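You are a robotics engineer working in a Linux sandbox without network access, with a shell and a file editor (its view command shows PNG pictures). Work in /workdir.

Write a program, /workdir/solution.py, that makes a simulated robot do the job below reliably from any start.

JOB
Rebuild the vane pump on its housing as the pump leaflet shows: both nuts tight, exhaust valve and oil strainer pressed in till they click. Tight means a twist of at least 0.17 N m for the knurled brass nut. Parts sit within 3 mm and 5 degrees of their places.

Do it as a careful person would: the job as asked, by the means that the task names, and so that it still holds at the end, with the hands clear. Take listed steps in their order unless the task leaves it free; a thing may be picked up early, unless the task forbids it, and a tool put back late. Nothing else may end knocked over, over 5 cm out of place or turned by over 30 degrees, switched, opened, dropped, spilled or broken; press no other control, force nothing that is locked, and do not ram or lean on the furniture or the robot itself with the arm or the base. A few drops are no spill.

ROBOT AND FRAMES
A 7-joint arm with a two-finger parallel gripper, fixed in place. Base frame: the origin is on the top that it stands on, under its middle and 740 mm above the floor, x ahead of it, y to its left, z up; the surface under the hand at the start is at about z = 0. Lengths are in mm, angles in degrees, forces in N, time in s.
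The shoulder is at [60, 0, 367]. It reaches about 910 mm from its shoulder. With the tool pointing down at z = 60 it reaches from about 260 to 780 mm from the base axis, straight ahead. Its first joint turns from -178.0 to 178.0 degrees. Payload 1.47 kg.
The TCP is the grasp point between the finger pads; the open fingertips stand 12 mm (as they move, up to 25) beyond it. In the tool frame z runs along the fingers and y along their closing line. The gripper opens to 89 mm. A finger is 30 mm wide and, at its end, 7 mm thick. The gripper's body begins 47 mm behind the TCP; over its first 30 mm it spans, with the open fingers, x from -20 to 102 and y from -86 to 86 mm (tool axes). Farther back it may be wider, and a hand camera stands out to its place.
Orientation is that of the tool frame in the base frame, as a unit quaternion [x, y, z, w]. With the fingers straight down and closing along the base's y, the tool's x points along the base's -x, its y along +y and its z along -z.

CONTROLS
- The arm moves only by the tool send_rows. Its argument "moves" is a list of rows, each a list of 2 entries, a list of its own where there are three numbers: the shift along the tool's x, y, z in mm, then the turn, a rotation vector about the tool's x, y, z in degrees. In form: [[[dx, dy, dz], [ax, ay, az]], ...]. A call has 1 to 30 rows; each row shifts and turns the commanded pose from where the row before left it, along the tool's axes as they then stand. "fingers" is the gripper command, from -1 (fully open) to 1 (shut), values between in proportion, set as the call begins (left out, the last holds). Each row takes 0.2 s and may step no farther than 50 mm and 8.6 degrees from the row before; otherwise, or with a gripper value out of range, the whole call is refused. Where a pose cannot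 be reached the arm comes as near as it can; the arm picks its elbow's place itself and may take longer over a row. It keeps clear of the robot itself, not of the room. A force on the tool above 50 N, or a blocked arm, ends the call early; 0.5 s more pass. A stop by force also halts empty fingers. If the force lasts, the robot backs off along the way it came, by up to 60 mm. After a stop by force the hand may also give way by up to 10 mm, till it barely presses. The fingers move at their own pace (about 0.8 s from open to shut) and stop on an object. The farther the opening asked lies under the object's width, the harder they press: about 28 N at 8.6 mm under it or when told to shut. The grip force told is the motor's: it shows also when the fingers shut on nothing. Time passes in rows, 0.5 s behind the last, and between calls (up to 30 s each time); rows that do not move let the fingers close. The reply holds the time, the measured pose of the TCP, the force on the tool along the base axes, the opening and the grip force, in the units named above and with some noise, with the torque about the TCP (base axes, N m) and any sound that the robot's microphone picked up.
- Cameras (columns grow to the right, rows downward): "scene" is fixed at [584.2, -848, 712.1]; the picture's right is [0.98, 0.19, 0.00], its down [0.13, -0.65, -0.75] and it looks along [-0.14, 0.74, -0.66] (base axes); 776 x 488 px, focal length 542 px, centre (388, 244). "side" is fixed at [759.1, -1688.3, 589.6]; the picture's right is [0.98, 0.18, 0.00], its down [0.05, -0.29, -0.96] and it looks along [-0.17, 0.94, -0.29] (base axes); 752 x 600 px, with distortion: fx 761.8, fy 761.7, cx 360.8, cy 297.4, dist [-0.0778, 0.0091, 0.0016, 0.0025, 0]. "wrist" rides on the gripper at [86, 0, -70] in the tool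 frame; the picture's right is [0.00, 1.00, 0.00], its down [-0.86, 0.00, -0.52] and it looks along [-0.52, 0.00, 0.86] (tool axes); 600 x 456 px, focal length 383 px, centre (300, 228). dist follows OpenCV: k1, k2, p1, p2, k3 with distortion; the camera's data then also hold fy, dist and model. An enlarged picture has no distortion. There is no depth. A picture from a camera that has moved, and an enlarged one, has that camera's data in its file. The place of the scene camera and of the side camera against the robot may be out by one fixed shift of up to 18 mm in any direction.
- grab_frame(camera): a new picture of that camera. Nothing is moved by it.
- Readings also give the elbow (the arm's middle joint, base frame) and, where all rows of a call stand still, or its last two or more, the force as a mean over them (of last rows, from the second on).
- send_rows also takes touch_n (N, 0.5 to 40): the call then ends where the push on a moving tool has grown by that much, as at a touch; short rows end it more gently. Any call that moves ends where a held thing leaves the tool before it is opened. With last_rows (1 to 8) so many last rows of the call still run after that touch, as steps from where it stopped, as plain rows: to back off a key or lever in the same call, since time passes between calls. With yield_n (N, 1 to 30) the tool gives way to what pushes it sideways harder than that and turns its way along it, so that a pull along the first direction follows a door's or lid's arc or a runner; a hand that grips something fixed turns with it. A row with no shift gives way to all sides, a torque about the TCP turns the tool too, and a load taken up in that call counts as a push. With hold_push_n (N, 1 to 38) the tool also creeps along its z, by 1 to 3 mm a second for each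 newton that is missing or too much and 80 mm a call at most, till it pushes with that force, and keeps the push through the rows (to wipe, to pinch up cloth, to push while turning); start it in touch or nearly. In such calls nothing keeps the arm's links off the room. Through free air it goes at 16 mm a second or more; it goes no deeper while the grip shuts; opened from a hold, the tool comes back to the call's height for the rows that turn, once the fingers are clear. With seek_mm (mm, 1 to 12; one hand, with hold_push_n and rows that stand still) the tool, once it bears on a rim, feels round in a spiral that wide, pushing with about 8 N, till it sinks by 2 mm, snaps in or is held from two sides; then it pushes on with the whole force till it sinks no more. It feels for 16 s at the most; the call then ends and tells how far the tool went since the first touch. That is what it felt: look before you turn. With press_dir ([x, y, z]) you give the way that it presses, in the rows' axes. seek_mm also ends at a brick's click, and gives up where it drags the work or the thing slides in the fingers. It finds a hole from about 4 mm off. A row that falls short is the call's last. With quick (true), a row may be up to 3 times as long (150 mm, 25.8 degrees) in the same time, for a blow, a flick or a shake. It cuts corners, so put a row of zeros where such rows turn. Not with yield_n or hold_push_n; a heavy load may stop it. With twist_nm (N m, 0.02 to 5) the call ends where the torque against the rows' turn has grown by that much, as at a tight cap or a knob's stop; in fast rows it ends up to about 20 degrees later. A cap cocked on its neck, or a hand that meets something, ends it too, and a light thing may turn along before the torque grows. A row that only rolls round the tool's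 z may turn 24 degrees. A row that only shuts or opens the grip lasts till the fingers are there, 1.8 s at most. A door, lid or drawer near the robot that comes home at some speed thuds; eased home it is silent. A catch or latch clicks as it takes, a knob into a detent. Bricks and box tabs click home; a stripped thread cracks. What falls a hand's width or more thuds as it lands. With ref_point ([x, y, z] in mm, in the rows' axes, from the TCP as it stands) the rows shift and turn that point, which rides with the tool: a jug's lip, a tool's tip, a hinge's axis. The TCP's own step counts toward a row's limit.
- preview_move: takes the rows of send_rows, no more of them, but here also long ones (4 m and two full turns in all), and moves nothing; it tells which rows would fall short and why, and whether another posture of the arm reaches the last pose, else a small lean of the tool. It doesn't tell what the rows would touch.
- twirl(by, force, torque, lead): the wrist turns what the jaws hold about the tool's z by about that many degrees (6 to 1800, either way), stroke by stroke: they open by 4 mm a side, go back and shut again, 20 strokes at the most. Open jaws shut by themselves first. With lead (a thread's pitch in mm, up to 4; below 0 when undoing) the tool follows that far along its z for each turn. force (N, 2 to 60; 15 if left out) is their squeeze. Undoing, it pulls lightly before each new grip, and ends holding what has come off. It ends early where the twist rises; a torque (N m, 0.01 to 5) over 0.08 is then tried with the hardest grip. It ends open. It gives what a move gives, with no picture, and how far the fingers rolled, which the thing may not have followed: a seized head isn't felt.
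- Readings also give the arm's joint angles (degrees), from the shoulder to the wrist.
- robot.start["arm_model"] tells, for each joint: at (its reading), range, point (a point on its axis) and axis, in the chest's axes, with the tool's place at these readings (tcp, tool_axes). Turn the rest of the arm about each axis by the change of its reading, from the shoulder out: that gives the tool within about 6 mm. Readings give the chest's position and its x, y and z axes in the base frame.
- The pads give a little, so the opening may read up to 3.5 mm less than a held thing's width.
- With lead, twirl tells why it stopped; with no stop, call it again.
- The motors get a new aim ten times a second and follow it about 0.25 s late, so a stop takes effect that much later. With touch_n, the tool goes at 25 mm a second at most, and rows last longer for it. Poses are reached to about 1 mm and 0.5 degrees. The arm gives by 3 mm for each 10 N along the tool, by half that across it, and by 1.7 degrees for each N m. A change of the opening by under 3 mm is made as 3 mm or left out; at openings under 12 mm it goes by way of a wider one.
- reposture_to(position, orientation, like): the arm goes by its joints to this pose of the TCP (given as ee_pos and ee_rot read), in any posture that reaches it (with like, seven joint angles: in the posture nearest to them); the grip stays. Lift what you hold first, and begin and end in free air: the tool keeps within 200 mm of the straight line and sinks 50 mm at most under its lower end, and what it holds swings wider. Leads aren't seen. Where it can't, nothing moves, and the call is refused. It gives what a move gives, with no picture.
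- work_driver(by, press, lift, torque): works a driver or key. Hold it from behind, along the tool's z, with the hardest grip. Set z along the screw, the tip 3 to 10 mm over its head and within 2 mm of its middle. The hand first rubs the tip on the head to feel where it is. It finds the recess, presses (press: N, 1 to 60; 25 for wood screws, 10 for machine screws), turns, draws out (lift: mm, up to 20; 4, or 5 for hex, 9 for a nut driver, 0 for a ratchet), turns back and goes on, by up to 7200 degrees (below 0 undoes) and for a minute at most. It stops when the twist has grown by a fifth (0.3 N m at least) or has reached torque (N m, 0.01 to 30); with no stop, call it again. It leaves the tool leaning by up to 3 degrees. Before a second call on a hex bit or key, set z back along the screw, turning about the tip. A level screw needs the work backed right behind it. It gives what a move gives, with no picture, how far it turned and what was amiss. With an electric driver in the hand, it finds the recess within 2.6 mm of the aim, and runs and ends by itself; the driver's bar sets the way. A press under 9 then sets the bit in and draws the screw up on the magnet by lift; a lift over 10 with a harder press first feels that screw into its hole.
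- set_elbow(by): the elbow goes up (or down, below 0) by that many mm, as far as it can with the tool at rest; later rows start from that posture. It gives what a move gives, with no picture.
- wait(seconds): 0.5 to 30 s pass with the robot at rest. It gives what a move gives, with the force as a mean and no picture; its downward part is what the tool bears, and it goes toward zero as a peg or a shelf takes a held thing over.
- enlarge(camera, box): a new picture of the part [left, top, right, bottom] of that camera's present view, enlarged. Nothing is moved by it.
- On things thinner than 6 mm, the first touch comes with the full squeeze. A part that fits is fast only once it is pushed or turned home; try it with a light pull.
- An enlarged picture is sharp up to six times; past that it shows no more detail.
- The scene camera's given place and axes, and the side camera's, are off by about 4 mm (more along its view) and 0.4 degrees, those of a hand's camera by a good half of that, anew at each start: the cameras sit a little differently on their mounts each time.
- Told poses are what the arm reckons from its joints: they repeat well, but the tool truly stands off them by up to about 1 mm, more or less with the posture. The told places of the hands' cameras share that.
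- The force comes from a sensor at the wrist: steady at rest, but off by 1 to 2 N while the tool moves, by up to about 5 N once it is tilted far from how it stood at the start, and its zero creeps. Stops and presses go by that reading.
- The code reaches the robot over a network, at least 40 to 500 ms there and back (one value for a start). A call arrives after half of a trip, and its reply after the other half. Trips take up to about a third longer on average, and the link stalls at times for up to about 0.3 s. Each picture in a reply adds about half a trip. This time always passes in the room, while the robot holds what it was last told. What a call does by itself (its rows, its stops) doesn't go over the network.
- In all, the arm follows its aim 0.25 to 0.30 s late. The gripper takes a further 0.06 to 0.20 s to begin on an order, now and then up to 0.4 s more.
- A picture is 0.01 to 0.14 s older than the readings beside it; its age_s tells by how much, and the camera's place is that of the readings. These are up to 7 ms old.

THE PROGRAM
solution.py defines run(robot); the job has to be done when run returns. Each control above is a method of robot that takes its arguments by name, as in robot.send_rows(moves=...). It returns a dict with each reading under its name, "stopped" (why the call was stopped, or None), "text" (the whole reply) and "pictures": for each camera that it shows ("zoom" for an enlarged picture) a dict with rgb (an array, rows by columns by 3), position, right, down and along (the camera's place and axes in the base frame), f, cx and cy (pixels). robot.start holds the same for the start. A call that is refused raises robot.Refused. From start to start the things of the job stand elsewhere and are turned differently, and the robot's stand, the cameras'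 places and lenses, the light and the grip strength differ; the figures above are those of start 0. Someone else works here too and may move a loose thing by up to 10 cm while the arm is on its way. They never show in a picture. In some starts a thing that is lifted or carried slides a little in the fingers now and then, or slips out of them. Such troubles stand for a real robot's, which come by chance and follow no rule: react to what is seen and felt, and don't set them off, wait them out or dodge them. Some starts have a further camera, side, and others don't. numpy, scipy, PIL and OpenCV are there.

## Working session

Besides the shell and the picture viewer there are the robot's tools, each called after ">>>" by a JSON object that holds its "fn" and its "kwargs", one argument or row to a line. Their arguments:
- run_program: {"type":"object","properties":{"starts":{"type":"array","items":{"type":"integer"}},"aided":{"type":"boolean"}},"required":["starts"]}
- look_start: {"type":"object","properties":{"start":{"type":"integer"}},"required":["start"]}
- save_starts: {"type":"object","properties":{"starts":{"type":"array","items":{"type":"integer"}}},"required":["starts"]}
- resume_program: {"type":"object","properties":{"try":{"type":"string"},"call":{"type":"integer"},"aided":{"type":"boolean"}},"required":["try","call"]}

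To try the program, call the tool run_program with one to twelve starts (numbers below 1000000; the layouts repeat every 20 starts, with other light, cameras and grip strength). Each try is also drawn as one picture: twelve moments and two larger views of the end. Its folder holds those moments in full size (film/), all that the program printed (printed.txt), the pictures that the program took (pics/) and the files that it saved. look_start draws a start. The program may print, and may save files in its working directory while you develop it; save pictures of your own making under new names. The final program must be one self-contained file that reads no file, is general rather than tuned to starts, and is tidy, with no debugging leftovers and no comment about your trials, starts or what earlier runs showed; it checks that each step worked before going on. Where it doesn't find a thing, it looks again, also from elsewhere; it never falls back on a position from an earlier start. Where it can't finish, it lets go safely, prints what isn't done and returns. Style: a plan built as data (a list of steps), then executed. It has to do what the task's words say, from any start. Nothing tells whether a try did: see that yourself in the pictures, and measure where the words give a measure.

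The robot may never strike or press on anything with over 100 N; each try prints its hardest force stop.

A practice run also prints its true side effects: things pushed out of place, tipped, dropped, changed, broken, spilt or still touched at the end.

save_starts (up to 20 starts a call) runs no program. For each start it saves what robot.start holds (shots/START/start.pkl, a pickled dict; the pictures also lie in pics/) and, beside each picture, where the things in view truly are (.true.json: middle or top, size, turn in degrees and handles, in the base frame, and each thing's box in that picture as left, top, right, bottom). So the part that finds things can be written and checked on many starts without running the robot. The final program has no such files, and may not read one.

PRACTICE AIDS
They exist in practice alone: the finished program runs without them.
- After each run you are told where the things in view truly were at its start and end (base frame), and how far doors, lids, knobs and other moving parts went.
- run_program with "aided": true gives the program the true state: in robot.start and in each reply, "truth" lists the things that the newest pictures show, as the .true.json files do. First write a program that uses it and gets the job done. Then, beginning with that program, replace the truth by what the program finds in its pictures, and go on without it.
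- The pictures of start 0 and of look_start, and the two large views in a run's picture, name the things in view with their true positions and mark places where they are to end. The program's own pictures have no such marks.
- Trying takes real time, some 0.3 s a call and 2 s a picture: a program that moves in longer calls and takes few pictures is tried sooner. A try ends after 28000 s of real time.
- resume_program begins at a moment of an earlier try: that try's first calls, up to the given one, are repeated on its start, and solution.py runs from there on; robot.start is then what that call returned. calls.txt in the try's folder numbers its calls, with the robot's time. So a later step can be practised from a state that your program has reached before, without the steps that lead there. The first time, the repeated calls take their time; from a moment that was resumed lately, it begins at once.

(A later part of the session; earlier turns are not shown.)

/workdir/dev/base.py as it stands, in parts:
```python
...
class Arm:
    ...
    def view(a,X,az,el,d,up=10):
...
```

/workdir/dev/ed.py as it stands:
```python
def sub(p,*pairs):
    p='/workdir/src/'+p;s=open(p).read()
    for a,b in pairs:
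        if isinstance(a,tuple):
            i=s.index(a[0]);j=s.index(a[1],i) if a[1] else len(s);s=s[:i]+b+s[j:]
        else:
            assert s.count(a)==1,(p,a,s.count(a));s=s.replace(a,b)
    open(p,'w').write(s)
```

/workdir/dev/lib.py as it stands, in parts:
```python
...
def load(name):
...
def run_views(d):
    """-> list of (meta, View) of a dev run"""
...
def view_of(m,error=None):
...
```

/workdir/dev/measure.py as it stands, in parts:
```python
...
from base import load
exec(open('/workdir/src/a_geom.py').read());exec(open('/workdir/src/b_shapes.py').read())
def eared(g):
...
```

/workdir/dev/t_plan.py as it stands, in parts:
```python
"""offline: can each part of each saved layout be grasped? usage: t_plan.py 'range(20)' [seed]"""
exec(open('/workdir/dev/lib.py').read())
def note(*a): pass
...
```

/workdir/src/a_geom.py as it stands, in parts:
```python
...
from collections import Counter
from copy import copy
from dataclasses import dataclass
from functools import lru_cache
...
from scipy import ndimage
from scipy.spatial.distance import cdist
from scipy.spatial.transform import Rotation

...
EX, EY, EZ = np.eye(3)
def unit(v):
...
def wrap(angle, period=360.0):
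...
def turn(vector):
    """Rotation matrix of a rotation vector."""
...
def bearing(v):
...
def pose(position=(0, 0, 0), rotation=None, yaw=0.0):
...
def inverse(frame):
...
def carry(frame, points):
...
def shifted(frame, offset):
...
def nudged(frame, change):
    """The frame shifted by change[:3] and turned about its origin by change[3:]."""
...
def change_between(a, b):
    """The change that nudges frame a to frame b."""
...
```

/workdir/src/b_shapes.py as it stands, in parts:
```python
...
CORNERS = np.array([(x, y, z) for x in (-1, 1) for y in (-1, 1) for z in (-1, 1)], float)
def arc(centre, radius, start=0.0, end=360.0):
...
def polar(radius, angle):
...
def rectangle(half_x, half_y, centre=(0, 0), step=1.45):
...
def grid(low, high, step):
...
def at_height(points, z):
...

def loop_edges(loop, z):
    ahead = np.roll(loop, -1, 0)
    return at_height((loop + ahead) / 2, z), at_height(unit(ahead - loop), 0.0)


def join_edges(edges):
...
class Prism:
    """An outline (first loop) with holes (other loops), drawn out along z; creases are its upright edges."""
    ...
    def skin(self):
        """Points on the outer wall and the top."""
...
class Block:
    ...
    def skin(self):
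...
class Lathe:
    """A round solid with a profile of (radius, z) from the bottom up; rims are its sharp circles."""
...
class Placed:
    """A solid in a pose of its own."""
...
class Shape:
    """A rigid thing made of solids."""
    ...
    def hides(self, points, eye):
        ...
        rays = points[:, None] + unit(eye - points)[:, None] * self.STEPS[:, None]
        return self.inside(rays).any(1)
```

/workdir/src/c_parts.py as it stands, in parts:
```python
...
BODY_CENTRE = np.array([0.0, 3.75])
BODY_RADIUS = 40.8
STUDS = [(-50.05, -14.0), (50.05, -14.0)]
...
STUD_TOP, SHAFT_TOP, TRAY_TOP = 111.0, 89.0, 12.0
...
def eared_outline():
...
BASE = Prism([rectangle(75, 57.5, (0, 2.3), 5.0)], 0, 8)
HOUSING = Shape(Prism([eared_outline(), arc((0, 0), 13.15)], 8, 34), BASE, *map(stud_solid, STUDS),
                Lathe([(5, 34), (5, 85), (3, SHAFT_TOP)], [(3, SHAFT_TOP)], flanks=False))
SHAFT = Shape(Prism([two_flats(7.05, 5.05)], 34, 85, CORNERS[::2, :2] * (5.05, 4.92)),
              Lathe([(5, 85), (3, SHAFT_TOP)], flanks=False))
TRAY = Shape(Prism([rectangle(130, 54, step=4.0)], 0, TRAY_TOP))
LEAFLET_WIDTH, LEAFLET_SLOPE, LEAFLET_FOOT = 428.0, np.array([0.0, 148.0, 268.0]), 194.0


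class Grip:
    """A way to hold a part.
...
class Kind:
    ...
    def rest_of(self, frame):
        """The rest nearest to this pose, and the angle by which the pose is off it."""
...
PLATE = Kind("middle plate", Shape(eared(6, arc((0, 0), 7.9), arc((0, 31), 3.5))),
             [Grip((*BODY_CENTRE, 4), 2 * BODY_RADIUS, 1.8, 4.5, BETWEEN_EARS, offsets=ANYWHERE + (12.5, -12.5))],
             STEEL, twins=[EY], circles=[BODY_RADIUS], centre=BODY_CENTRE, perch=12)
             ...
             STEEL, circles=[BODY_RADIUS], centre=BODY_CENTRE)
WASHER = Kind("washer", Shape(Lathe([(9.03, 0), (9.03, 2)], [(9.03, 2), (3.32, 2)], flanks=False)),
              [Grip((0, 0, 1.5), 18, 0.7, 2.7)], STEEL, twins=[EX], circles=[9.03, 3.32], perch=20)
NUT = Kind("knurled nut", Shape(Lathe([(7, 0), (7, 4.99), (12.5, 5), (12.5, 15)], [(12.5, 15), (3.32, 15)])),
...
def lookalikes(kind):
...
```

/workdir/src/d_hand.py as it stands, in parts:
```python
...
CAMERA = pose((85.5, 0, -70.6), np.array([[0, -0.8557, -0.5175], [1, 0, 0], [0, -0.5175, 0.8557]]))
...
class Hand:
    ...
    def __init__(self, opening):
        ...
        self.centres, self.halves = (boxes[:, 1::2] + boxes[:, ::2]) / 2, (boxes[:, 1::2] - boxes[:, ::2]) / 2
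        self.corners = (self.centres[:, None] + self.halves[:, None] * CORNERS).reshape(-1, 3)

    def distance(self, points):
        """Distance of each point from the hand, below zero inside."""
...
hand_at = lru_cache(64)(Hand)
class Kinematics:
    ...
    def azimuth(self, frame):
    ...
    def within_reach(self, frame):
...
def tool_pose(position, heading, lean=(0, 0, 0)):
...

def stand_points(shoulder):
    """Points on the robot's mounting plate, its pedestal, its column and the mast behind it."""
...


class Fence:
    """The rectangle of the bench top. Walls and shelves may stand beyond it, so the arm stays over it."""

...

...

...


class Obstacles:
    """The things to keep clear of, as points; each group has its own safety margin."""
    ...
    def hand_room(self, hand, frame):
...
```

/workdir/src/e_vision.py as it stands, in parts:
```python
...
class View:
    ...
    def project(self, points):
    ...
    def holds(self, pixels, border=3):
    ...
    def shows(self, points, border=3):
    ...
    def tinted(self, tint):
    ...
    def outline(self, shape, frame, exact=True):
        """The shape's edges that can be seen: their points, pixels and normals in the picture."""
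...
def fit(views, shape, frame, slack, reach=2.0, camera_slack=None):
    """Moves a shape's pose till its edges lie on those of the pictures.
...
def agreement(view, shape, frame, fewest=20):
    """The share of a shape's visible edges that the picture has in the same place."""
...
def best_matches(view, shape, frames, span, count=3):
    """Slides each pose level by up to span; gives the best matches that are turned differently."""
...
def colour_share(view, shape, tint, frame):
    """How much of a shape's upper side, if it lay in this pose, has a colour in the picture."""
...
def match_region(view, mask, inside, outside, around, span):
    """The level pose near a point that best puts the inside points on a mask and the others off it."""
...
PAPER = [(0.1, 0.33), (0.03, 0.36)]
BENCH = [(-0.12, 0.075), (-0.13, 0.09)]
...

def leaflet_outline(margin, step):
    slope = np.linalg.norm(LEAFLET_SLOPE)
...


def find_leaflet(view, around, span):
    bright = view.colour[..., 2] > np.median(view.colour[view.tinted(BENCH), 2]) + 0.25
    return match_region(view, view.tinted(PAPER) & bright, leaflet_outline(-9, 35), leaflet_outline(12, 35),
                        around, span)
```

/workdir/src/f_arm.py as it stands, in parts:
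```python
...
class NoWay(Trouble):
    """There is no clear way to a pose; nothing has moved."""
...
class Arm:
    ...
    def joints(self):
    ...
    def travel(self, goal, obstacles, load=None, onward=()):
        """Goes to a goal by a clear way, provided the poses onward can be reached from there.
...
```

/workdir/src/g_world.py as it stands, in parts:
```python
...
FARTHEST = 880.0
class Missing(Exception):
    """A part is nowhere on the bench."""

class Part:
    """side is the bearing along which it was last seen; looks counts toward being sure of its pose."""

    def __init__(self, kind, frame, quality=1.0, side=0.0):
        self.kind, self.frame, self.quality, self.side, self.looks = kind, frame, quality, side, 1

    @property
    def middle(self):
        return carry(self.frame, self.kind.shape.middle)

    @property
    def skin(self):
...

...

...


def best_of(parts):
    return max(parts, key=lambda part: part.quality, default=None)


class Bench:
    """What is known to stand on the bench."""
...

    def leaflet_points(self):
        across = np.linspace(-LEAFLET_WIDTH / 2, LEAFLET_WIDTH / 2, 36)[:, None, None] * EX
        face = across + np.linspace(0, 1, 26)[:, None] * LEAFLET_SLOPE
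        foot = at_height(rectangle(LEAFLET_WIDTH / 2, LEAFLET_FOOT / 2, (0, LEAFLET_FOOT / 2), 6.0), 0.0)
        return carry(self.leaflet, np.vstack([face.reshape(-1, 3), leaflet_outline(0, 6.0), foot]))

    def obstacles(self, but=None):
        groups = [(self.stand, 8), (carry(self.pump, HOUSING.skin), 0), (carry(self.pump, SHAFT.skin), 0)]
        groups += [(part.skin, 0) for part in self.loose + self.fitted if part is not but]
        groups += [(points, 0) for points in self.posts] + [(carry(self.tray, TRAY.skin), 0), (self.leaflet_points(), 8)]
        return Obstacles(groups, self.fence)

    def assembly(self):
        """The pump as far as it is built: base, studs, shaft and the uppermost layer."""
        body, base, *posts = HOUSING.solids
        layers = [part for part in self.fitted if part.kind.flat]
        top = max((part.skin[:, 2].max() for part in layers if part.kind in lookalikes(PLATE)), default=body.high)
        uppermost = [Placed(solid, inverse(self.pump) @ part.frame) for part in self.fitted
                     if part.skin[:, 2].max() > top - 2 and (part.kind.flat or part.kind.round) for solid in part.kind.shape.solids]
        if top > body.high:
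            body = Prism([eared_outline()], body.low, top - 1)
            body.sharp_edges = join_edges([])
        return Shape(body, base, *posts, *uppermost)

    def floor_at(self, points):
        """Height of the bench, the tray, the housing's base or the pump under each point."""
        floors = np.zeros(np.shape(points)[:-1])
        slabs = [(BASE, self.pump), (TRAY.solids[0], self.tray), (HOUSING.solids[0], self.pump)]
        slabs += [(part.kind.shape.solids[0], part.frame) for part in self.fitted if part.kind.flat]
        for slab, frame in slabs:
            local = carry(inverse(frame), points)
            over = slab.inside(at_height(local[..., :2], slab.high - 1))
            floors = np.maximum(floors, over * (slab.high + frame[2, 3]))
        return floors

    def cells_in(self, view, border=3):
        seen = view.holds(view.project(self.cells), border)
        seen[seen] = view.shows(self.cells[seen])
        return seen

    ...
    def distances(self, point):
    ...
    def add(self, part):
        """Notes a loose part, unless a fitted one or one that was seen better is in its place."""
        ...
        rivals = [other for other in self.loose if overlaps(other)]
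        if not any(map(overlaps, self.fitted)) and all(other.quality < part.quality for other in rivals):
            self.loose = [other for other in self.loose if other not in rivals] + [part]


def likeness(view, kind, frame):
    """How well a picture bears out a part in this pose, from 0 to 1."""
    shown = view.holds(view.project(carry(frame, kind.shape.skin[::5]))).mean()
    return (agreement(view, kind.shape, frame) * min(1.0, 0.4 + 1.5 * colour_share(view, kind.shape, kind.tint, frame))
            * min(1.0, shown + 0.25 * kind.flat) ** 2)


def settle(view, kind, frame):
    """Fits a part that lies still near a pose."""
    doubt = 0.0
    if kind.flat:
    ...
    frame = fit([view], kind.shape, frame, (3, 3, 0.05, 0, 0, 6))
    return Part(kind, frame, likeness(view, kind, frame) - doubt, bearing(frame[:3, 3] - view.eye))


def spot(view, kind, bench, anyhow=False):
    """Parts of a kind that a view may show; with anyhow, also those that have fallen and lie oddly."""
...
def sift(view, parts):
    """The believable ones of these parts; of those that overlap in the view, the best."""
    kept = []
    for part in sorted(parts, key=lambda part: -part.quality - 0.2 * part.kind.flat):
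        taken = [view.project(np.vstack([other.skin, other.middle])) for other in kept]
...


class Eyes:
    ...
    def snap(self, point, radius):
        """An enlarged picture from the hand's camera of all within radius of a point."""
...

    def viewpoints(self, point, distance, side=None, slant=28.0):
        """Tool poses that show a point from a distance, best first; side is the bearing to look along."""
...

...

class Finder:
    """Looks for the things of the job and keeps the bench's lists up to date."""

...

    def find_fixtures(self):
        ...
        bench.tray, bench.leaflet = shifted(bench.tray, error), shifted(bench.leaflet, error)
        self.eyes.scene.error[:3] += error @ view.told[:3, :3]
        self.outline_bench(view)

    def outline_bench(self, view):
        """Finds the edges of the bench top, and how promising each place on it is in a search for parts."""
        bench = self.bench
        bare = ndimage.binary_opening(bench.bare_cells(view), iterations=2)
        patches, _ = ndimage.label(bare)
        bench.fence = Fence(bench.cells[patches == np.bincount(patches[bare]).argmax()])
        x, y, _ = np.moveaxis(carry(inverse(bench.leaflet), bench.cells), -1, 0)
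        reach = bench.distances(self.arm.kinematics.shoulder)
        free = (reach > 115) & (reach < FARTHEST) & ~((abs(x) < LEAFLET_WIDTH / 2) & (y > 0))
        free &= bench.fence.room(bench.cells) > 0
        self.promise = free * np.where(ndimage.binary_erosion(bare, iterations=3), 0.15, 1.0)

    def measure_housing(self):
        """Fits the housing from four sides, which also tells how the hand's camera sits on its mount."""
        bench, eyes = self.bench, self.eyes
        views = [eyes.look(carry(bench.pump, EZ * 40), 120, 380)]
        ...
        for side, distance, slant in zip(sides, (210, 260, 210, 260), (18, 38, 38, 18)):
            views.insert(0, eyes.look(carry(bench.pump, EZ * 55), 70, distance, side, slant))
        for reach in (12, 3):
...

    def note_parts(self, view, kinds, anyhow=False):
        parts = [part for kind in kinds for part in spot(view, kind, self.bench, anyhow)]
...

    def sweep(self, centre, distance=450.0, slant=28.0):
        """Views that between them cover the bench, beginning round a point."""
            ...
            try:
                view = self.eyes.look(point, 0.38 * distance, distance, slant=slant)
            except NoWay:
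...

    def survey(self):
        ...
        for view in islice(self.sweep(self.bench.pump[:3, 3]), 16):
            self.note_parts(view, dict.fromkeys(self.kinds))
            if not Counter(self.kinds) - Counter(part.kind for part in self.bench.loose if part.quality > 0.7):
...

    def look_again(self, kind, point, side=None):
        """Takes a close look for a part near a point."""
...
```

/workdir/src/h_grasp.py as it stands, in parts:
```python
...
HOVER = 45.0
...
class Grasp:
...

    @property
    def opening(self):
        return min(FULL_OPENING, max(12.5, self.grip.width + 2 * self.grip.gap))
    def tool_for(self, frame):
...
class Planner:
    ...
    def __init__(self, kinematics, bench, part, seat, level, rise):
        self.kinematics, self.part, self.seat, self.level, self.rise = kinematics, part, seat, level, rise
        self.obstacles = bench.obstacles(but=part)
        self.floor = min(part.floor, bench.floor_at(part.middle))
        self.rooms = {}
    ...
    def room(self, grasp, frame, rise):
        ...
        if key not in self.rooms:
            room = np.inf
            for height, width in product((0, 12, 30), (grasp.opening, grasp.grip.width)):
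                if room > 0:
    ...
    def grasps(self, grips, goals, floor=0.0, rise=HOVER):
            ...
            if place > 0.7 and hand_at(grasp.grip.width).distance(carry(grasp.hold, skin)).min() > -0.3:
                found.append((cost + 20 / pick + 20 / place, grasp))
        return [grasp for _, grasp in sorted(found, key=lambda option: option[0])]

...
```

View /workdir/v/m.png

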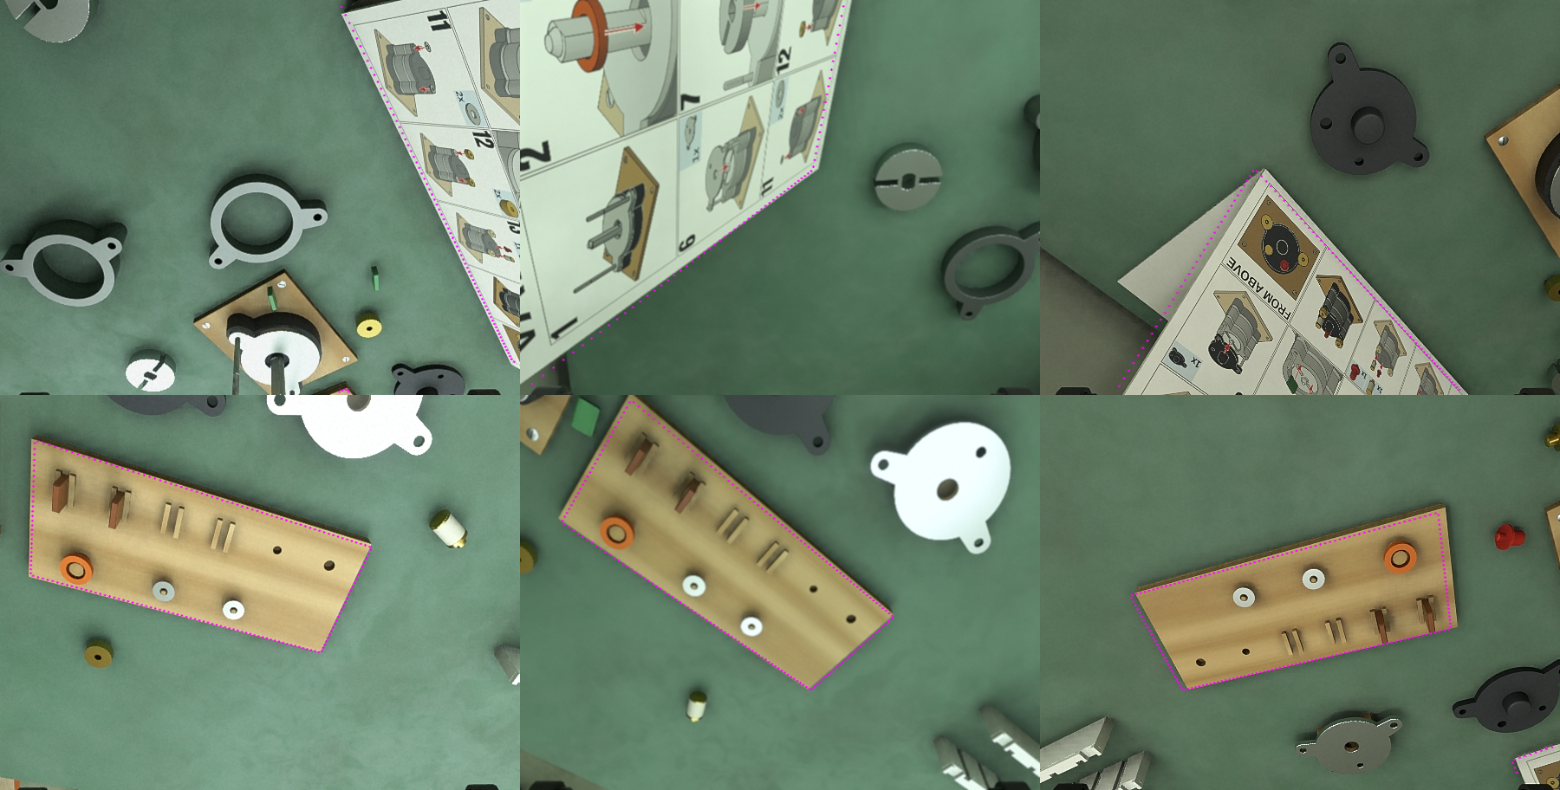

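```bash
cd /workdir && cat > /tmp/a.py <<'E'
exec(open('/workdir/dev/lib.py').read())
def leaf(w,l,ang,z0=0):
    return Shape(Placed(Prism([rectangle(w/2,l/2,(0,l/2),6.0)],-2,0),pose((0,0,z0),rotation=turn(EX*ang))))
data=[]
for r in (25,37,32):
    vs=[m for m in run_views(f'/workdir/runs/013_start{r}') if m['radius']>100][1:14]
    data.append((vs[0],[view_of(m) for m in vs]))
def score(sh,key):
    t=0;o=[]
    for m,V in data:
        V=[v for v in V if len(v.outline(sh,m[key])[0])>30]
        f=fit(V,sh,m[key],(5,5,0,0,0,2),8)
        a=sum(agreement(v,sh,f)*len(v.outline(sh,f)[0]) for v in V)/sum(len(v.outline(sh,f)[0]) for v in V);t+=a/3;o.append(change_between(m[key],f)[[0,1,5]])
    return round(t,3),np.array(o).ravel()
for hx,hy in ((130,54),(130,55),(130,56),(129.5,54.5),(129.5,55),(131,55)):
    print(hx,hy,*score(Shape(Prism([rectangle(hx,hy,step=4.0)],0,12)),'tray'))
p=np.array([428,306,61.1,0.]);best=score(leaf(*p),'leaflet')
for it in range(2):
  for i,st in enumerate((2,4,.7,1.5)):
    for s in (1,-1):
        while True:
            q=p.copy();q[i]+=s*st/(it+1);sc=score(leaf(*q),'leaflet')
            if sc[0]>best[0]: p,best=q,sc
            else: break
  print(p,*best)
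E
OMP_NUM_THREADS=1 timeout 560 python3 /tmp/a.py; python3 - <<'E'
import json
for t in json.load(open(__import__('glob').glob('/workdir/shots/7/pics/*scene.true.json')[0])):
    if any(k in str(t.get('name','')) for k in ('leaf','tray','valve','housing')): print(t)
E
```

```text
130 54 0.629 [ 0.28  1.9   0.45  2.63  2.75 -0.29 -5.93  0.13  0.06]
130 55 0.901 [-0.53  1.15  0.4   1.28  2.76 -0.31 -5.88  0.37  0.22]
130 56 0.716 [-1.07  0.66  0.5   0.97  2.78 -0.38 -5.87  0.32  0.53]
129.5 54.5 0.59 [ 0.33  0.99  0.43  1.59  3.29 -0.12 -5.77 -0.04  0.21]
129.5 55 0.802 [-0.06  0.64  0.39  1.28  3.33 -0.31 -5.68  0.32  0.21]
131 55 0.818 [-0.76  1.4   0.39  1.27  2.04 -0.32 -6.37  0.49  0.22]
[420.  306.   60.4   4.5] 0.911 [-1.17 -2.71 -0.08 -3.52 -1.44  0.06 -0.63 -6.99 -0.38]
[420.   312.    60.4    5.25] 0.927 [-1.18 -2.7  -0.1  -3.63 -1.35 -0.02 -0.26 -7.38 -0.42]Traceback (most recent call last):
  File "<stdin>", line 3, in <module>
  File "<stdin>", line 3, in <genexpr>
AttributeError: 'str' object has no attribute 'get'
```

```bash
cd /workdir && cat dev/t_plan.py dev/t_why.py; nproc
```

```text
"""offline: can each part of each saved layout be grasped? usage: t_plan.py 'range(20)' [seed]"""
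exec(open('/workdir/dev/lib.py').read())
def note(*a): pass
NAMES={'orange shaft seal':SEAL,'tall slotted rotor':TALL_ROTOR,'tall stator ring':TALL_RING,'tall brown vane':BROWN_VANE,'short slotted rotor':SHORT_ROTOR,'short stator ring':SHORT_RING,'short green vane':GREEN_VANE,'flat middle plate':PLATE,'black end cover':COVER,'small steel washer':WASHER,'knurled brass nut':NUT,'red exhaust valve':VALVE}
class Rob:
    def __init__(s,i): s.start=pickle.load(open(f'/workdir/shots/{i}/start.pkl','rb'))
    def grab_frame(s,camera): return s.start
def setup(i):
    r=Rob(i);plan=make_plan();f=Fitter(r,[s.kind for s in plan]);b=f.bench;v=f.eyes.overview()
    import os
    if not os.path.exists(f'/tmp/fix{i}.pkl'):
        B,_=find_base(v,v.ground(v.size/2),500);T,_=find_tray(v,B[:3,3],400);L,_=find_leaflet(v,B[:3,3],420)
        if (L-B)[:3,3]@B[:3,1]<0: B=B@pose(yaw=180)
        pickle.dump((B,T,L),open(f'/tmp/fix{i}.pkl','wb'))
    B,T,L=pickle.load(open(f'/tmp/fix{i}.pkl','rb'));things=[]
    for g in _g.glob(f'/workdir/shots/{i}/pics/*.true.json'):
        for t in json.load(open(g))['things']:
            if t['name'] in NAMES and not any(t['centre']==u['centre'] for u in things): things.append(t)
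    if (T-B)[:3,3]@T[:3,0]<0: T=T@pose(yaw=180)
    e=(np.array([t for t in things if 'seal' in t['name']][0]['centre'])-carry(T,(-94,-30,0)))*(1,1,0)
    b.pump,b.tray,b.leaflet=shifted(B@pose((0,-2.3,0)),e),shifted(T,e),shifted(L,e);f.eyes.scene.error[:3]+=e@v.told[:3,:3]
    f.finder.outline_bench(v)
    for t in things:
        k=NAMES[t['name']];rest=0 if t['tilt']<20 else (2 if k is VALVE else 1)
        b.loose.append(Part(k,k.resting(rest,t['centre'],max(0,t['foot_top_z'][0]),t['yaw'])))
    return f,plan
def tilt(T): return round(np.linalg.norm(split(T)[0]))
def simulate(f,step,part):
    b=f.bench;out=[]
    for n in range(4):
        P=f.planner_for(part,step);g=P.fitting_grasps()
        if g: out.append(f'fit({tilt(g[0].tool_for(part.frame))},{tilt(g[0].tool_for(g[0].goal))},x{carry(g[0].hold,g[0].grip.point)[0]:.0f})');break
        g=P.staging_grasps(list(islice(f.hand.free_spots(part),6)))
        if not g: out.append('FAIL');break
        out.append(f'stage{part.kind.rest_of(g[0].goal)[0]}({tilt(g[0].tool_for(part.frame))},{tilt(g[0].tool_for(g[0].goal))},w{g[0].grip.width:.0f})');part.frame=part.kind.grounded(g[0].goal[:3,:3],carry(g[0].goal,part.kind.shape.middle),0.)
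    else: out.append('LOOP')
    return out
if __name__=='__main__':
  for i in eval(sys.argv[1]):
    f,plan=setup(i);b=f.bench;t=time.time();o=[]
    if len(sys.argv)>2:
        rng=np.random.default_rng(i+100*int(sys.argv[2]))
        for p in b.loose:
            if p.kind not in(SEAL,WASHER,BROWN_VANE): p.frame=p.kind.grounded(turn(EZ*rng.uniform(0,360))@p.frame[:3,:3],p.middle,p.floor)
    for step in plan:
        part=f.finder.known(step.kind)
        if step.kind is STRAINER and f.finder.known(VALVE):
            v=f.finder.known(VALVE);b.loose.remove(v);part=Part(STRAINER,STRAINER.resting(1,v.middle,0,37*i));b.loose.append(part)
        if part is not None:
            r=round(np.linalg.norm(part.middle[:2]-(60,0)));res=simulate(f,step,part);b.loose.remove(part)
            if step.kind is STRAINER: b.loose.append(v)
            if not(len(res)==1 and res[0].startswith(('fit(0,0','fit(8,8'))): o.append(f"{step.kind.name}@{r}:{'>'.join(res)}")
        b.fitted.append(Part(step.kind,b.pump@pose(step.seat)))
    print(i,f'{time.time()-t:.0f}s',*o,sep=' | ',flush=True)
import sys
args=sys.argv[1:];sys.argv=['x']
exec(open('/workdir/dev/t_plan.py').read().split("if __name__")[0])
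for i,name,which in eval(args[0]):
    f,plan=setup(i);b=f.bench;kin=f.arm.kinematics;K=KINDS[name]
    order=[s.kind for s in plan];b.loose=[p for p in b.loose if order.index(p.kind)>=order.index(K)]
    part=sorted([p for p in b.loose if p.kind is K],key=lambda p:np.linalg.norm(p.middle[:2]-(60,0)))[which]
    ob=b.obstacles(but=part);az=kin.azimuth(part.frame)
    print(i,name,part.middle,'az',round(az),'axis z',round(bearing(part.frame[:3,2])),'x',round(bearing(part.frame[:3,0])))
    for h in eval(args[1]) if args[1:] else range(0,360,20):
        row=[]
        for t in (0,16,24,32,40,48,56,64):
          s=''
          for flip in (0,180):
            way=az+h
            T=tool_pose((0,0,0),way+flip,np.cross(-EZ,at_height(polar(t,way),0.)));T=shifted(T,np.array([*part.middle[:2],1.5+15*np.sin(np.radians(t))])-T[:3,2]*25)
            if not kin.within_reach(T): s+='    .';continue
            j=kin.natural(T)
            if not kin.allows(j,5): s+='    j';continue
            l=ob.link_room(kin.link_points(j));r=ob.hand_room(Hand(28),T)
            s+=f' l{l:3.0f}' if l<0 else f' h{r:3.0f}' if r<0.7 else f' +{min(r,l):3.0f}'
          row.append(s)
        if any(r.strip(' .') for r in row): print(f'{wrap(h):5.0f}','|'.join(row))
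2
```

```bash
cd /workdir && cp -r src /tmp/src_013 && cat > /tmp/e.py <<'E'
exec(open('/workdir/dev/ed.py').read())
sub('a_geom.py',("from scipy.spatial.distance import cdist\n","from scipy.spatial import ConvexHull\nfrom scipy.spatial.distance import cdist\n"))
sub('b_shapes.py',("def loop_edges(",'''def grown(loop, margin):
    along = unit(np.roll(loop, -1, 0) - np.roll(loop, 1, 0))
    return loop + margin * along[:, ::-1] * (1, -1)


def column(loop, low, high):
    return np.vstack([at_height(loop, low), at_height(loop, high)])


def loop_edges('''),
('''        return self.inside(rays).any(1)

''','''        return self.inside(rays).any(1)


class Screen:
    """Convex things that block the view, each given by points on it."""

    def __init__(self, clouds):
        faces = [np.unique(ConvexHull(points).equations.round(4), axis=0) for points in clouds]
        self.firsts = np.cumsum([0] + [len(planes) for planes in faces[:-1]])
        self.normals, self.offsets = np.vstack(faces)[:, :3].T, np.vstack(faces)[:, 3] + 0.5

    def hides(self, points, eye):
        here, there = points @ self.normals + self.offsets, eye @ self.normals + self.offsets
        crossing = here / (here - there - 1e-9)
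        enter = np.maximum.reduceat(np.where(here > there, crossing, 0), self.firsts, 1)
        leave = np.minimum.reduceat(np.where(here > there, 1, crossing), self.firsts, 1)
        return (enter.clip(0) < leave.clip(None, 1)).any(1)

'''))
sub('c_parts.py',
("TRAY = Shape(Prism([rectangle(130, 54, step=4.0)], 0, TRAY_TOP))\nLEAFLET_WIDTH, LEAFLET_SLOPE, LEAFLET_FOOT = 428.0, np.array([0.0, 148.0, 268.0]), 194.0\n",
'''CASTING = Shape(Prism([grown(eared_outline(), 3.2)], 8, 30))
TRAY = Shape(Prism([rectangle(130, 55, step=4.0)], 0, TRAY_TOP))
LEAFLET_HALF, LEAFLET_FOOT, LEAFLET_SLOPE = np.array([210.0, 148.5]), 194.0, pose((0, 77, 134), turn(60 * EX))
LEAFLET = Shape(Placed(Prism([rectangle(*LEAFLET_HALF, step=6.0)], -3, 0), LEAFLET_SLOPE))
'''),
('''Shape(Lathe([(9.03, 0), (9.03, 2)], [(9.03, 2), (3.32, 2)], flanks=False)),
              [Grip((0, 0, 1.5), 18, 0.7, 2.7)]''','''Shape(Lathe([(9.03, 0), (9.03, 1.6)], [(9.03, 1.6), (3.32, 1.6)], flanks=False)),
              [Grip((0, 0, 1.2), 18, 0.7, 2.6)]'''))
sub('d_hand.py',(("def stand_points(","class Fence"),'''def stand_clouds(shoulder):
    """Points on the robot's mounting plate, its pedestal, its column and the mast behind it."""
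    return [Prism([rectangle(138, 173, (-2, 47), 6.0)], 70, 100).skin()[::2], Lathe([(112, 0), (112, 70)]).skin()[::7],
            Lathe([(66, 100), (66, 300), (85, 320), (85, 430)], centre=shoulder[:2]).skin()[::23],
            Lathe([(32, 100), (32, 800)], centre=(-95, 159)).skin()[::41]]


'''))
sub('e_vision.py',(("def leaflet_outline(",None),'''def find_leaflet(view, around, span):
    bright = view.colour[..., 2] > np.median(view.colour[view.tinted(BENCH), 2]) + 0.25
    inside, outside = (carry(LEAFLET_SLOPE, at_height(rectangle(*LEAFLET_HALF + margin, step=35), 0)) for margin in (-6, 15))
    return match_region(view, view.tinted(PAPER) & bright, inside, outside, around, span)


'''))
E
python3 /tmp/e.py; python3 - <<'E'
import time;t=time.time()
exec(open('/workdir/dev/lib.py').read())
print(time.time()-t,len(LEAFLET.skin),len(CASTING.skin),CASTING.skin.max(0),HOUSING.solids[0].skin().max(0),[len(c) for c in stand_clouds(np.array([60,0,367]))])
E
```

```text
0.38738131523132324 5381 990 [62.09 47.75 30.  ] [58.89 44.55 34.  ] [2423, 768, 677, 333]
```

```bash
cd /workdir && cat > /tmp/e.py <<'E'
exec(open('/workdir/dev/ed.py').read())
sub('g_world.py',
(('class Part:','    @property\n    def middle'),'''class Part:
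    """view is the picture in which it was last seen; sure, whether two pictures agree on how it lies."""

    def __init__(self, kind, frame, quality=1.0, view=None, sure=False):
        self.kind, self.frame, self.quality, self.view, self.sure = kind, frame, quality, view, sure

    @property
    def rank(self):
        return self.quality + self.sure

'''),
("key=lambda part: part.quality, default=None)\n\n\nclass Bench","key=lambda part: part.rank, default=None)\n\n\nclass Bench"),
("stand_points(shoulder)","stand_clouds(shoulder)"),
(("    def leaflet_points","    def floor_at"),'''    def leaflet_points(self):
        face = np.vstack([grid(6 - LEAFLET_HALF, LEAFLET_HALF - 6, 12.0).reshape(-1, 2), rectangle(*LEAFLET_HALF, step=5.0)])
        foot = rectangle(LEAFLET_HALF[0], LEAFLET_FOOT / 2, (0, LEAFLET_FOOT / 2), 6.0)
        return carry(self.leaflet, np.vstack([carry(LEAFLET_SLOPE, at_height(face, 0.0)), at_height(foot, 2.0)]))

    def obstacles(self, but=None):
        groups = [(points, 8) for points in self.stand] + [(points, 0) for points in self.posts]
        groups += [(carry(self.pump, shape.skin), 0) for shape in (HOUSING, CASTING, SHAFT)]
        groups += [(part.skin, 0) for part in self.loose + self.fitted if part is not but]
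        return Obstacles(groups + [(carry(self.tray, TRAY.skin), 0), (self.leaflet_points(), 3)], self.fence)

    def stack_top(self):
        layers = [part for part in self.fitted if part.kind in lookalikes(PLATE)]
        return max((carry(part.frame, part.kind.face)[2] for part in layers), default=HOUSING.solids[0].high)

    def screen(self):
        """All that is big enough to hide a loose part."""
        clouds = [column(BASE.loops[0], 0, BASE.high)]
        for margin, top in ((3, CASTING.solids[0].high), (0, self.stack_top())):
            ears = np.vstack([arc(stud, 8.85 + margin)[::3] for stud in STUDS])
            clouds += [column(loop, 0, top) for loop in (ears, arc(BODY_CENTRE, BODY_RADIUS + margin)[::6])]
        return Screen([*(carry(self.pump, points) for points in clouds), self.stand[0], self.leaflet_points(),
                       carry(self.tray, column(TRAY.solids[0].loops[0], 0, TRAY_TOP))])

    def assembly(self):
        """The pump as far as it is built: base, studs, shaft and the uppermost layer."""
        body, base, *posts = HOUSING.solids
        top = self.stack_top()
        uppermost = [Placed(solid, inverse(self.pump) @ part.frame) for part in self.fitted
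                     if part.skin[:, 2].max() > top - 2 and (part.kind.flat or part.kind.round) for solid in part.kind.shape.solids]
        if top > body.high:
            body = Prism([eared_outline()], body.low, top - 1)
            body.sharp_edges = join_edges([])
        return Shape(body, base, *posts, *uppermost)

'''),
('''    def cells_in(self, view, border=3):
        seen = view.holds(view.project(self.cells), border)
        seen[seen] = view.shows(self.cells[seen])
''','''    def cells_in(self, view, border=3):
        seen = view.holds(view.project(self.cells), border)
        seen[seen] = view.shows(self.cells[seen] + EZ * TRAY_TOP)
'''),
("all(other.quality < part.quality for other in rivals)","all(other.rank < part.rank for other in rivals)"),
(("def likeness","    doubt = 0.0"),'''def likeness(view, kind, frame):
    """How well a picture bears out a part in this pose, from 0 to 1."""
    points = carry(frame, kind.shape.skin[::5])
    shown = min(1.0, view.holds(view.project(points)).mean() + 0.25 * kind.flat, view.shows(points).mean() + 0.25)
    return agreement(view, kind.shape, frame) * min(1.0, 0.4 + 1.5 * colour_share(view, kind.shape, kind.tint, frame)) * shown ** 2


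def settle(view, kind, frame):
    """Fits a part that lies still near a pose."""
'''),
('''likeness(view, kind, frame) - doubt, bearing(frame[:3, 3] - view.eye))
''','''max(0.0, likeness(view, kind, frame) - doubt), view)


def cross_check(part, view):
    """The part as its own view and another one show it together."""
    kind = part.kind
    frames = [part.frame] + best_matches(view, kind.shape, [part.frame], 3)
    other = best_of(settle(view, kind, frame) for frame in frames)
    quality = np.sqrt(part.quality * other.quality) - (np.linalg.norm(other.middle - part.middle) / 9) ** 2
    between = nudged(part.frame, change_between(part.frame, other.frame) / 2)
    return Part(kind, fit([view, part.view], kind.shape, between, (1, 1, 0.05, 0, 0, 3)), quality, view, True)
'''),
("-part.quality - 0.2 * part.kind.flat","-part.rank - 0.2 * part.kind.flat"),
(("    def viewpoints","class Finder"),'''    def viewpoints(self, point, distance, sides, slant):
        """Tool poses that show a point from a distance, best first; sides are the bearings to look along."""
        kinematics, screen, options = self.arm.kinematics, self.bench.screen(), []
        around = point + CORNERS * (7, 7, 1.5) + EZ * TRAY_TOP * (point[2] < 1)
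        for way, angle in product(range(0, 360, 20), range(8, 60, 10)):
            frame = tool_pose((0, 0, 0), way + 180, np.cross(-EZ, at_height(polar(angle - 19, way), 0.0)))
            eye = point - distance * np.array([*polar(np.sin(np.radians(angle)), way), -np.cos(np.radians(angle))])
            frame = shifted(frame, eye - (frame @ CAMERA)[:3, 3])
            roll = wrap(kinematics.azimuth(frame) - way - 180)
            astray = max(0.0, np.linalg.norm((frame - self.bench.pump)[:2, 3]) - 300)
            if abs(roll) < 160 and astray < 300 and kinematics.within_reach(frame):
                cost = 4 * abs(angle - slant) + astray + 0.3 * abs(roll - self.arm.joints[6])
                cost += 3 * min((abs(wrap(way - side)) for side in sides), default=0) + 500 * screen.hides(around, eye).mean()
                options.append((cost, frame))
        return [frame for _, frame in sorted(options, key=lambda option: option[0])]

    def look(self, point, radius, distance, sides=(), slant=28.0):
        obstacles, hand = self.bench.obstacles(), hand_at(self.arm.opening)
        roomy = (frame for frame in self.viewpoints(point, distance, sides, slant) if obstacles.hand_room(hand, frame) > 20)
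        for frame in islice(roomy, 16):
            try:
                self.arm.travel(frame, obstacles)
            except NoWay:
                continue
            return self.snap(point, radius)
        raise NoWay("there is no place to look from")

    def screened(self, view):
        view.screens.append((self.bench.screen(), np.eye(4)))
        return view


'''),
('''        self.eyes.scene.error[:3] += error @ view.told[:3, :3]
        self.outline_bench(view)
''','''        self.eyes.scene.error[:3] += error @ view.told[:3, :3]
        self.outline_bench(view)
        corners = carry(bench.leaflet, [EX * side * (LEAFLET_HALF[0] - 50) for side in (-1, 1)])
        bench.tray = self.measure_fixture(TRAY, bench.tray, [bench.tray[:3, 3]])
        bench.leaflet = self.measure_fixture(LEAFLET, bench.leaflet, sorted(corners, key=np.linalg.norm))

    def measure_fixture(self, shape, frame, points):
        """Improves the pose of tray or leaflet by a look at one of these points; printed lines are left out."""
        for point in points:
            with suppress(NoWay):
                view = self.eyes.look(point, 160, 430)
                view.tone = cv2.morphologyEx(view.tone, cv2.MORPH_CLOSE, np.ones((7, 7)))
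                better = fit([view], shape, frame, (6, 6, 0, 0, 0, 2), 12)
                note('fixture', change_between(frame, better), agreement(view, shape, better))
                if agreement(view, shape, better) > 0.5:
                    return better
        return frame
'''),
("~((abs(x) < LEAFLET_WIDTH / 2) & (y > 0))\n        free &= bench.fence.room(bench.cells) > 0\n",
 "~((abs(x) < LEAFLET_HALF[0]) & (y > 0))\n        free &= (bench.fence.room(bench.cells) > 0) & (bench.distances(bench.pump[:3, 3]) > 45)\n"),
("70, distance, side, slant))","70, distance, [side], slant))"),
(("    def note_parts","    def sweep"),'''    def spot_all(self, view, kinds, anyhow=True):
        return [part for kind in kinds for part in spot(view, kind, self.bench, anyhow)]

    def note_parts(self, view, parts):
        bench = self.bench
        for part in sift(view, parts):
            in_pump = part.kind.flat and np.linalg.norm((part.frame - bench.pump)[:2, 3]) < 45
            in_reach = np.linalg.norm((part.middle - self.arm.kinematics.shoulder)[:2]) < FARTHEST
            if in_reach and not in_pump and bench.fence.room(part.middle) > 0:
                bench.add(part)
                note('  saw', part.kind.name, part.middle, part.kind.rest_of(part.frame)[0], part.rank)

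'''),
("view = self.eyes.look(point, 0.38 * distance, distance, slant=slant)","view = self.eyes.screened(self.eyes.look(point, 0.38 * distance, distance, slant=slant))"),
("self.note_parts(view, dict.fromkeys(self.kinds))","self.note_parts(view, self.spot_all(view, dict.fromkeys(self.kinds), anyhow=False))"),
(("    def look_again",None),'''    def close_look(self, kind, point, sides=()):
        radius = kind.shape.radius + 35
        return self.eyes.screened(self.eyes.look(point, radius, 200 + 1.5 * radius, sides))

    def look_again(self, kind, point):
        view = self.close_look(kind, point)
        self.note_parts(view, self.spot_all(view, lookalikes(kind)))

    def verify(self, part):
        """Looks at a part from another side, since one view can deceive about how it lies."""
        self.bench.loose.remove(part)
        with suppress(NoWay):
            sides = bearing(part.middle - part.view.eye) + np.array([-120, -70, 70, 120])
            view = self.close_look(part.kind, part.middle, sides)
            parts = self.spot_all(view, lookalikes(part.kind))
            rivals = [other for other in parts if other.quality > 0.4 and np.linalg.norm(other.middle - part.middle) < 25]
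            best = best_of([cross_check(part, view)] + [cross_check(other, part.view) for other in rivals])
            note('  verify', best.kind.name, best.middle, best.quality)
            self.note_parts(view, parts + [best])

    def known(self, kind, least=0.0):
        return best_of(part for part in self.bench.loose if part.kind is kind and part.rank > least)

    def search(self, kind, near):
        """Searches outward from a point, from two heights, till a part of this kind is seen for sure."""
        for distance, slant in ((400, 28), (330, 8)):
            for view in self.sweep(near, distance, slant):
                self.note_parts(view, self.spot_all(view, lookalikes(kind)))
                if part := self.verified(kind):
                    return part
        raise Missing(f"no {kind.name} is to be seen")

    def verified(self, kind):
        """The best known part of a kind, looked at again unless it is plain how it lies."""
        for _ in range(6):
            part = self.known(kind)
            if part is None or part.sure:
                return part
            in_the_open = np.linalg.norm((part.frame - self.bench.pump)[:2, 3]) > 110
            if kind.circles and kind.rest_of(part.frame)[0] == 0 and part.quality > 0.8 and in_the_open:
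                return part
            self.verify(part)
        return None

    def find(self, kind, near):
        """A loose part of this kind, seen well enough to plan a grasp."""
        return self.verified(kind) or self.search(kind, near)


'''))
sub('a_geom.py',("from copy import copy\n","from contextlib import suppress\nfrom copy import copy\n"))
sub('d_hand.py',("CORNERS).reshape(-1, 3)\n","CORNERS).reshape(-1, 3)\n        self.body = self.corners[-len(body) * len(CORNERS):]\n"))
sub('h_grasp.py',
("        self.obstacles = bench.obstacles(but=part)\n","        self.obstacles, self.screen = bench.obstacles(but=part), bench.screen()\n"),
("            room = np.inf\n","            room = carry(tool, hand_at(grasp.opening).body)[:, 2].min() - 3\n"),
("                found.append((cost + 20 / pick + 20 / place, grasp))\n",
'''                eye = (grasp.tool_for(self.part.frame) @ CAMERA)[:3, 3] + EZ * HOVER
                hidden = self.screen.hides(carry(self.part.frame, skin), eye).mean()
                found.append((cost + 60 / pick + 20 / place + 40 * hidden, grasp))
'''))
E
python3 /tmp/e.py
rm -f /tmp/fix*.pkl; (OMP_NUM_THREADS=1 timeout 570 python3 dev/t_plan.py 'range(1,20,2)' > /tmp/p1.txt 2>&1 & OMP_NUM_THREADS=1 timeout 570 python3 dev/t_plan.py 'range(0,20,2)' > /tmp/p0.txt 2>&1; wait); cat /tmp/p0.txt /tmp/p1.txt | sort -n | sed 's/exhaust //g; s/oil //g; s/knurled //g; s/middle //g'
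```

```text
0 | 20s | tall ring@162:stage0(16,16,w13)>fit(0,0,x0) | strainer@690:fit(24,66,x-4) | valve@690:stage1(0,64,w12)>fit(32,10,x4)
1 | 24s | tall rotor@159:fit(24,24,x0) | short rotor@236:fit(24,24,x0) | green vane@379:stage0(0,0,w5)>fit(8,8,x8) | strainer@579:stage1(0,0,w18)>fit(56,34,x-11) | valve@579:stage1(56,8,w20)>fit(40,2,x0)
2 | 24s | plate@775:fit(24,24,x12) | green vane@802:stage0(40,40,w20)>fit(8,8,x8) | nut@255:fit(16,16,x0) | strainer@385:stage1(0,0,w18)>fit(56,34,x-11) | valve@385:stage1(0,64,w12)>fit(32,10,x4)
3 | 22s | tall rotor@141:fit(24,24,x0) | strainer@281:stage1(0,0,w18)>fit(40,50,x-8) | valve@281:stage1(0,64,w20)>fit(40,2,x0)
4 | 27s | tall rotor@196:fit(16,16,x0) | green vane@320:stage0(8,8,w20)>fit(8,8,x11) | nut@147:fit(24,24,x0) | strainer@725:stage1(8,8,w18)>fit(32,58,x8) | valve@725:stage2(8,8,w20)>stage1(48,16,w20)>fit(40,2,x0)
5 | 31s | tall ring@163:stage0(16,16,w13)>fit(0,0,x0) | green vane@354:fit(24,24,x11) | strainer@788:stage1(24,24,w18)>fit(56,34,x-11) | valve@788:stage2(24,24,w12)>stage1(0,64,w12)>fit(32,10,x10)
6 | 27s | tall ring@198:stage0(8,8,w13)>fit(8,8,x0) | short rotor@253:fit(16,16,x0) | strainer@535:fit(24,66,x4) | valve@535:stage1(56,8,w20)>fit(40,2,x0)
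7 | 16s | plate@802:fit(32,32,x-12) | strainer@808:FAIL | valve@808:FAIL
8 | 21s | plate@797:fit(32,32,x-12) | strainer@581:fit(56,34,x-11) | valve@581:stage1(0,64,w12)>fit(32,10,x4)
9 | 28s | tall ring@170:fit(16,16,x0) | green vane@439:stage0(0,0,w20)>fit(8,8,x8) | green vane@715:stage0(32,32,w5)>fit(8,8,x11) | strainer@441:fit(48,42,x-11) | valve@441:stage1(0,64,w12)>fit(24,18,x0)
10 | 24s | plate@751:fit(16,16,x12) | green vane@764:fit(16,16,x-11) | strainer@594:stage1(0,0,w18)>fit(56,34,x-11) | valve@594:stage1(0,64,w12)>fit(32,10,x4)
11 | 26s | tall rotor@200:fit(16,16,x0) | plate@760:fit(16,16,x-4) | strainer@469:stage1(0,0,w18)>fit(56,34,x-11) | valve@469:stage1(0,64,w12)>fit(32,10,x4)
12 | 21s | tall rotor@164:stage0(24,24,w54)>fit(0,0,x0) | short rotor@235:fit(16,16,x0) | strainer@459:fit(48,42,x-11) | valve@459:stage1(56,8,w20)>fit(40,2,x0)
13 | 21s | tall ring@191:fit(16,16,x0) | green vane@451:fit(24,24,x11) | green vane@756:fit(24,24,x11) | strainer@428:fit(64,26,x-11) | valve@428:stage1(56,8,w12)>fit(32,10,x0)
14 | 23s | tall rotor@174:fit(16,16,x0) | tall ring@188:fit(16,16,x0) | plate@754:fit(16,16,x-4) | strainer@810:stage1(32,32,w18)>fit(32,58,x8) | valve@810:stage2(32,32,w25)>stage1(64,0,w20)>fit(40,2,x0)
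15 | 22s | tall ring@178:fit(16,16,x0) | plate@754:fit(16,16,x-4) | green vane@760:stage0(16,16,w20)>fit(8,8,x8) | strainer@642:stage1(0,0,w18)>fit(24,66,x4) | valve@642:stage1(0,64,w12)>fit(32,10,x4)
16 | 23s | tall rotor@153:fit(40,40,x0) | tall ring@180:fit(16,16,x0) | plate@747:fit(16,16,x12) | strainer@297:fit(24,66,x-4) | valve@297:stage1(0,64,w20)>fit(40,2,x0)
17 | 62s | plate@788:fit(24,24,x-11) | green vane@505:stage0(0,0,w20)>fit(8,8,x8) | green vane@529:stage1(32,32,w20)>stage0(64,26,w20)>fit(8,8,x11) | strainer@577:fit(56,34,x-11) | valve@577:stage1(64,0,w20)>fit(40,2,x0)
18 | 18s | tall ring@173:fit(16,16,x0) | strainer@346:fit(24,66,x-4) | valve@346:stage1(64,0,w20)>fit(40,2,x0)
19 | 26s | tall ring@143:stage0(24,24,w13)>fit(0,0,x0) | strainer@649:fit(64,26,x-11) | valve@649:stage1(0,64,w12)>fit(40,2,x0)
```

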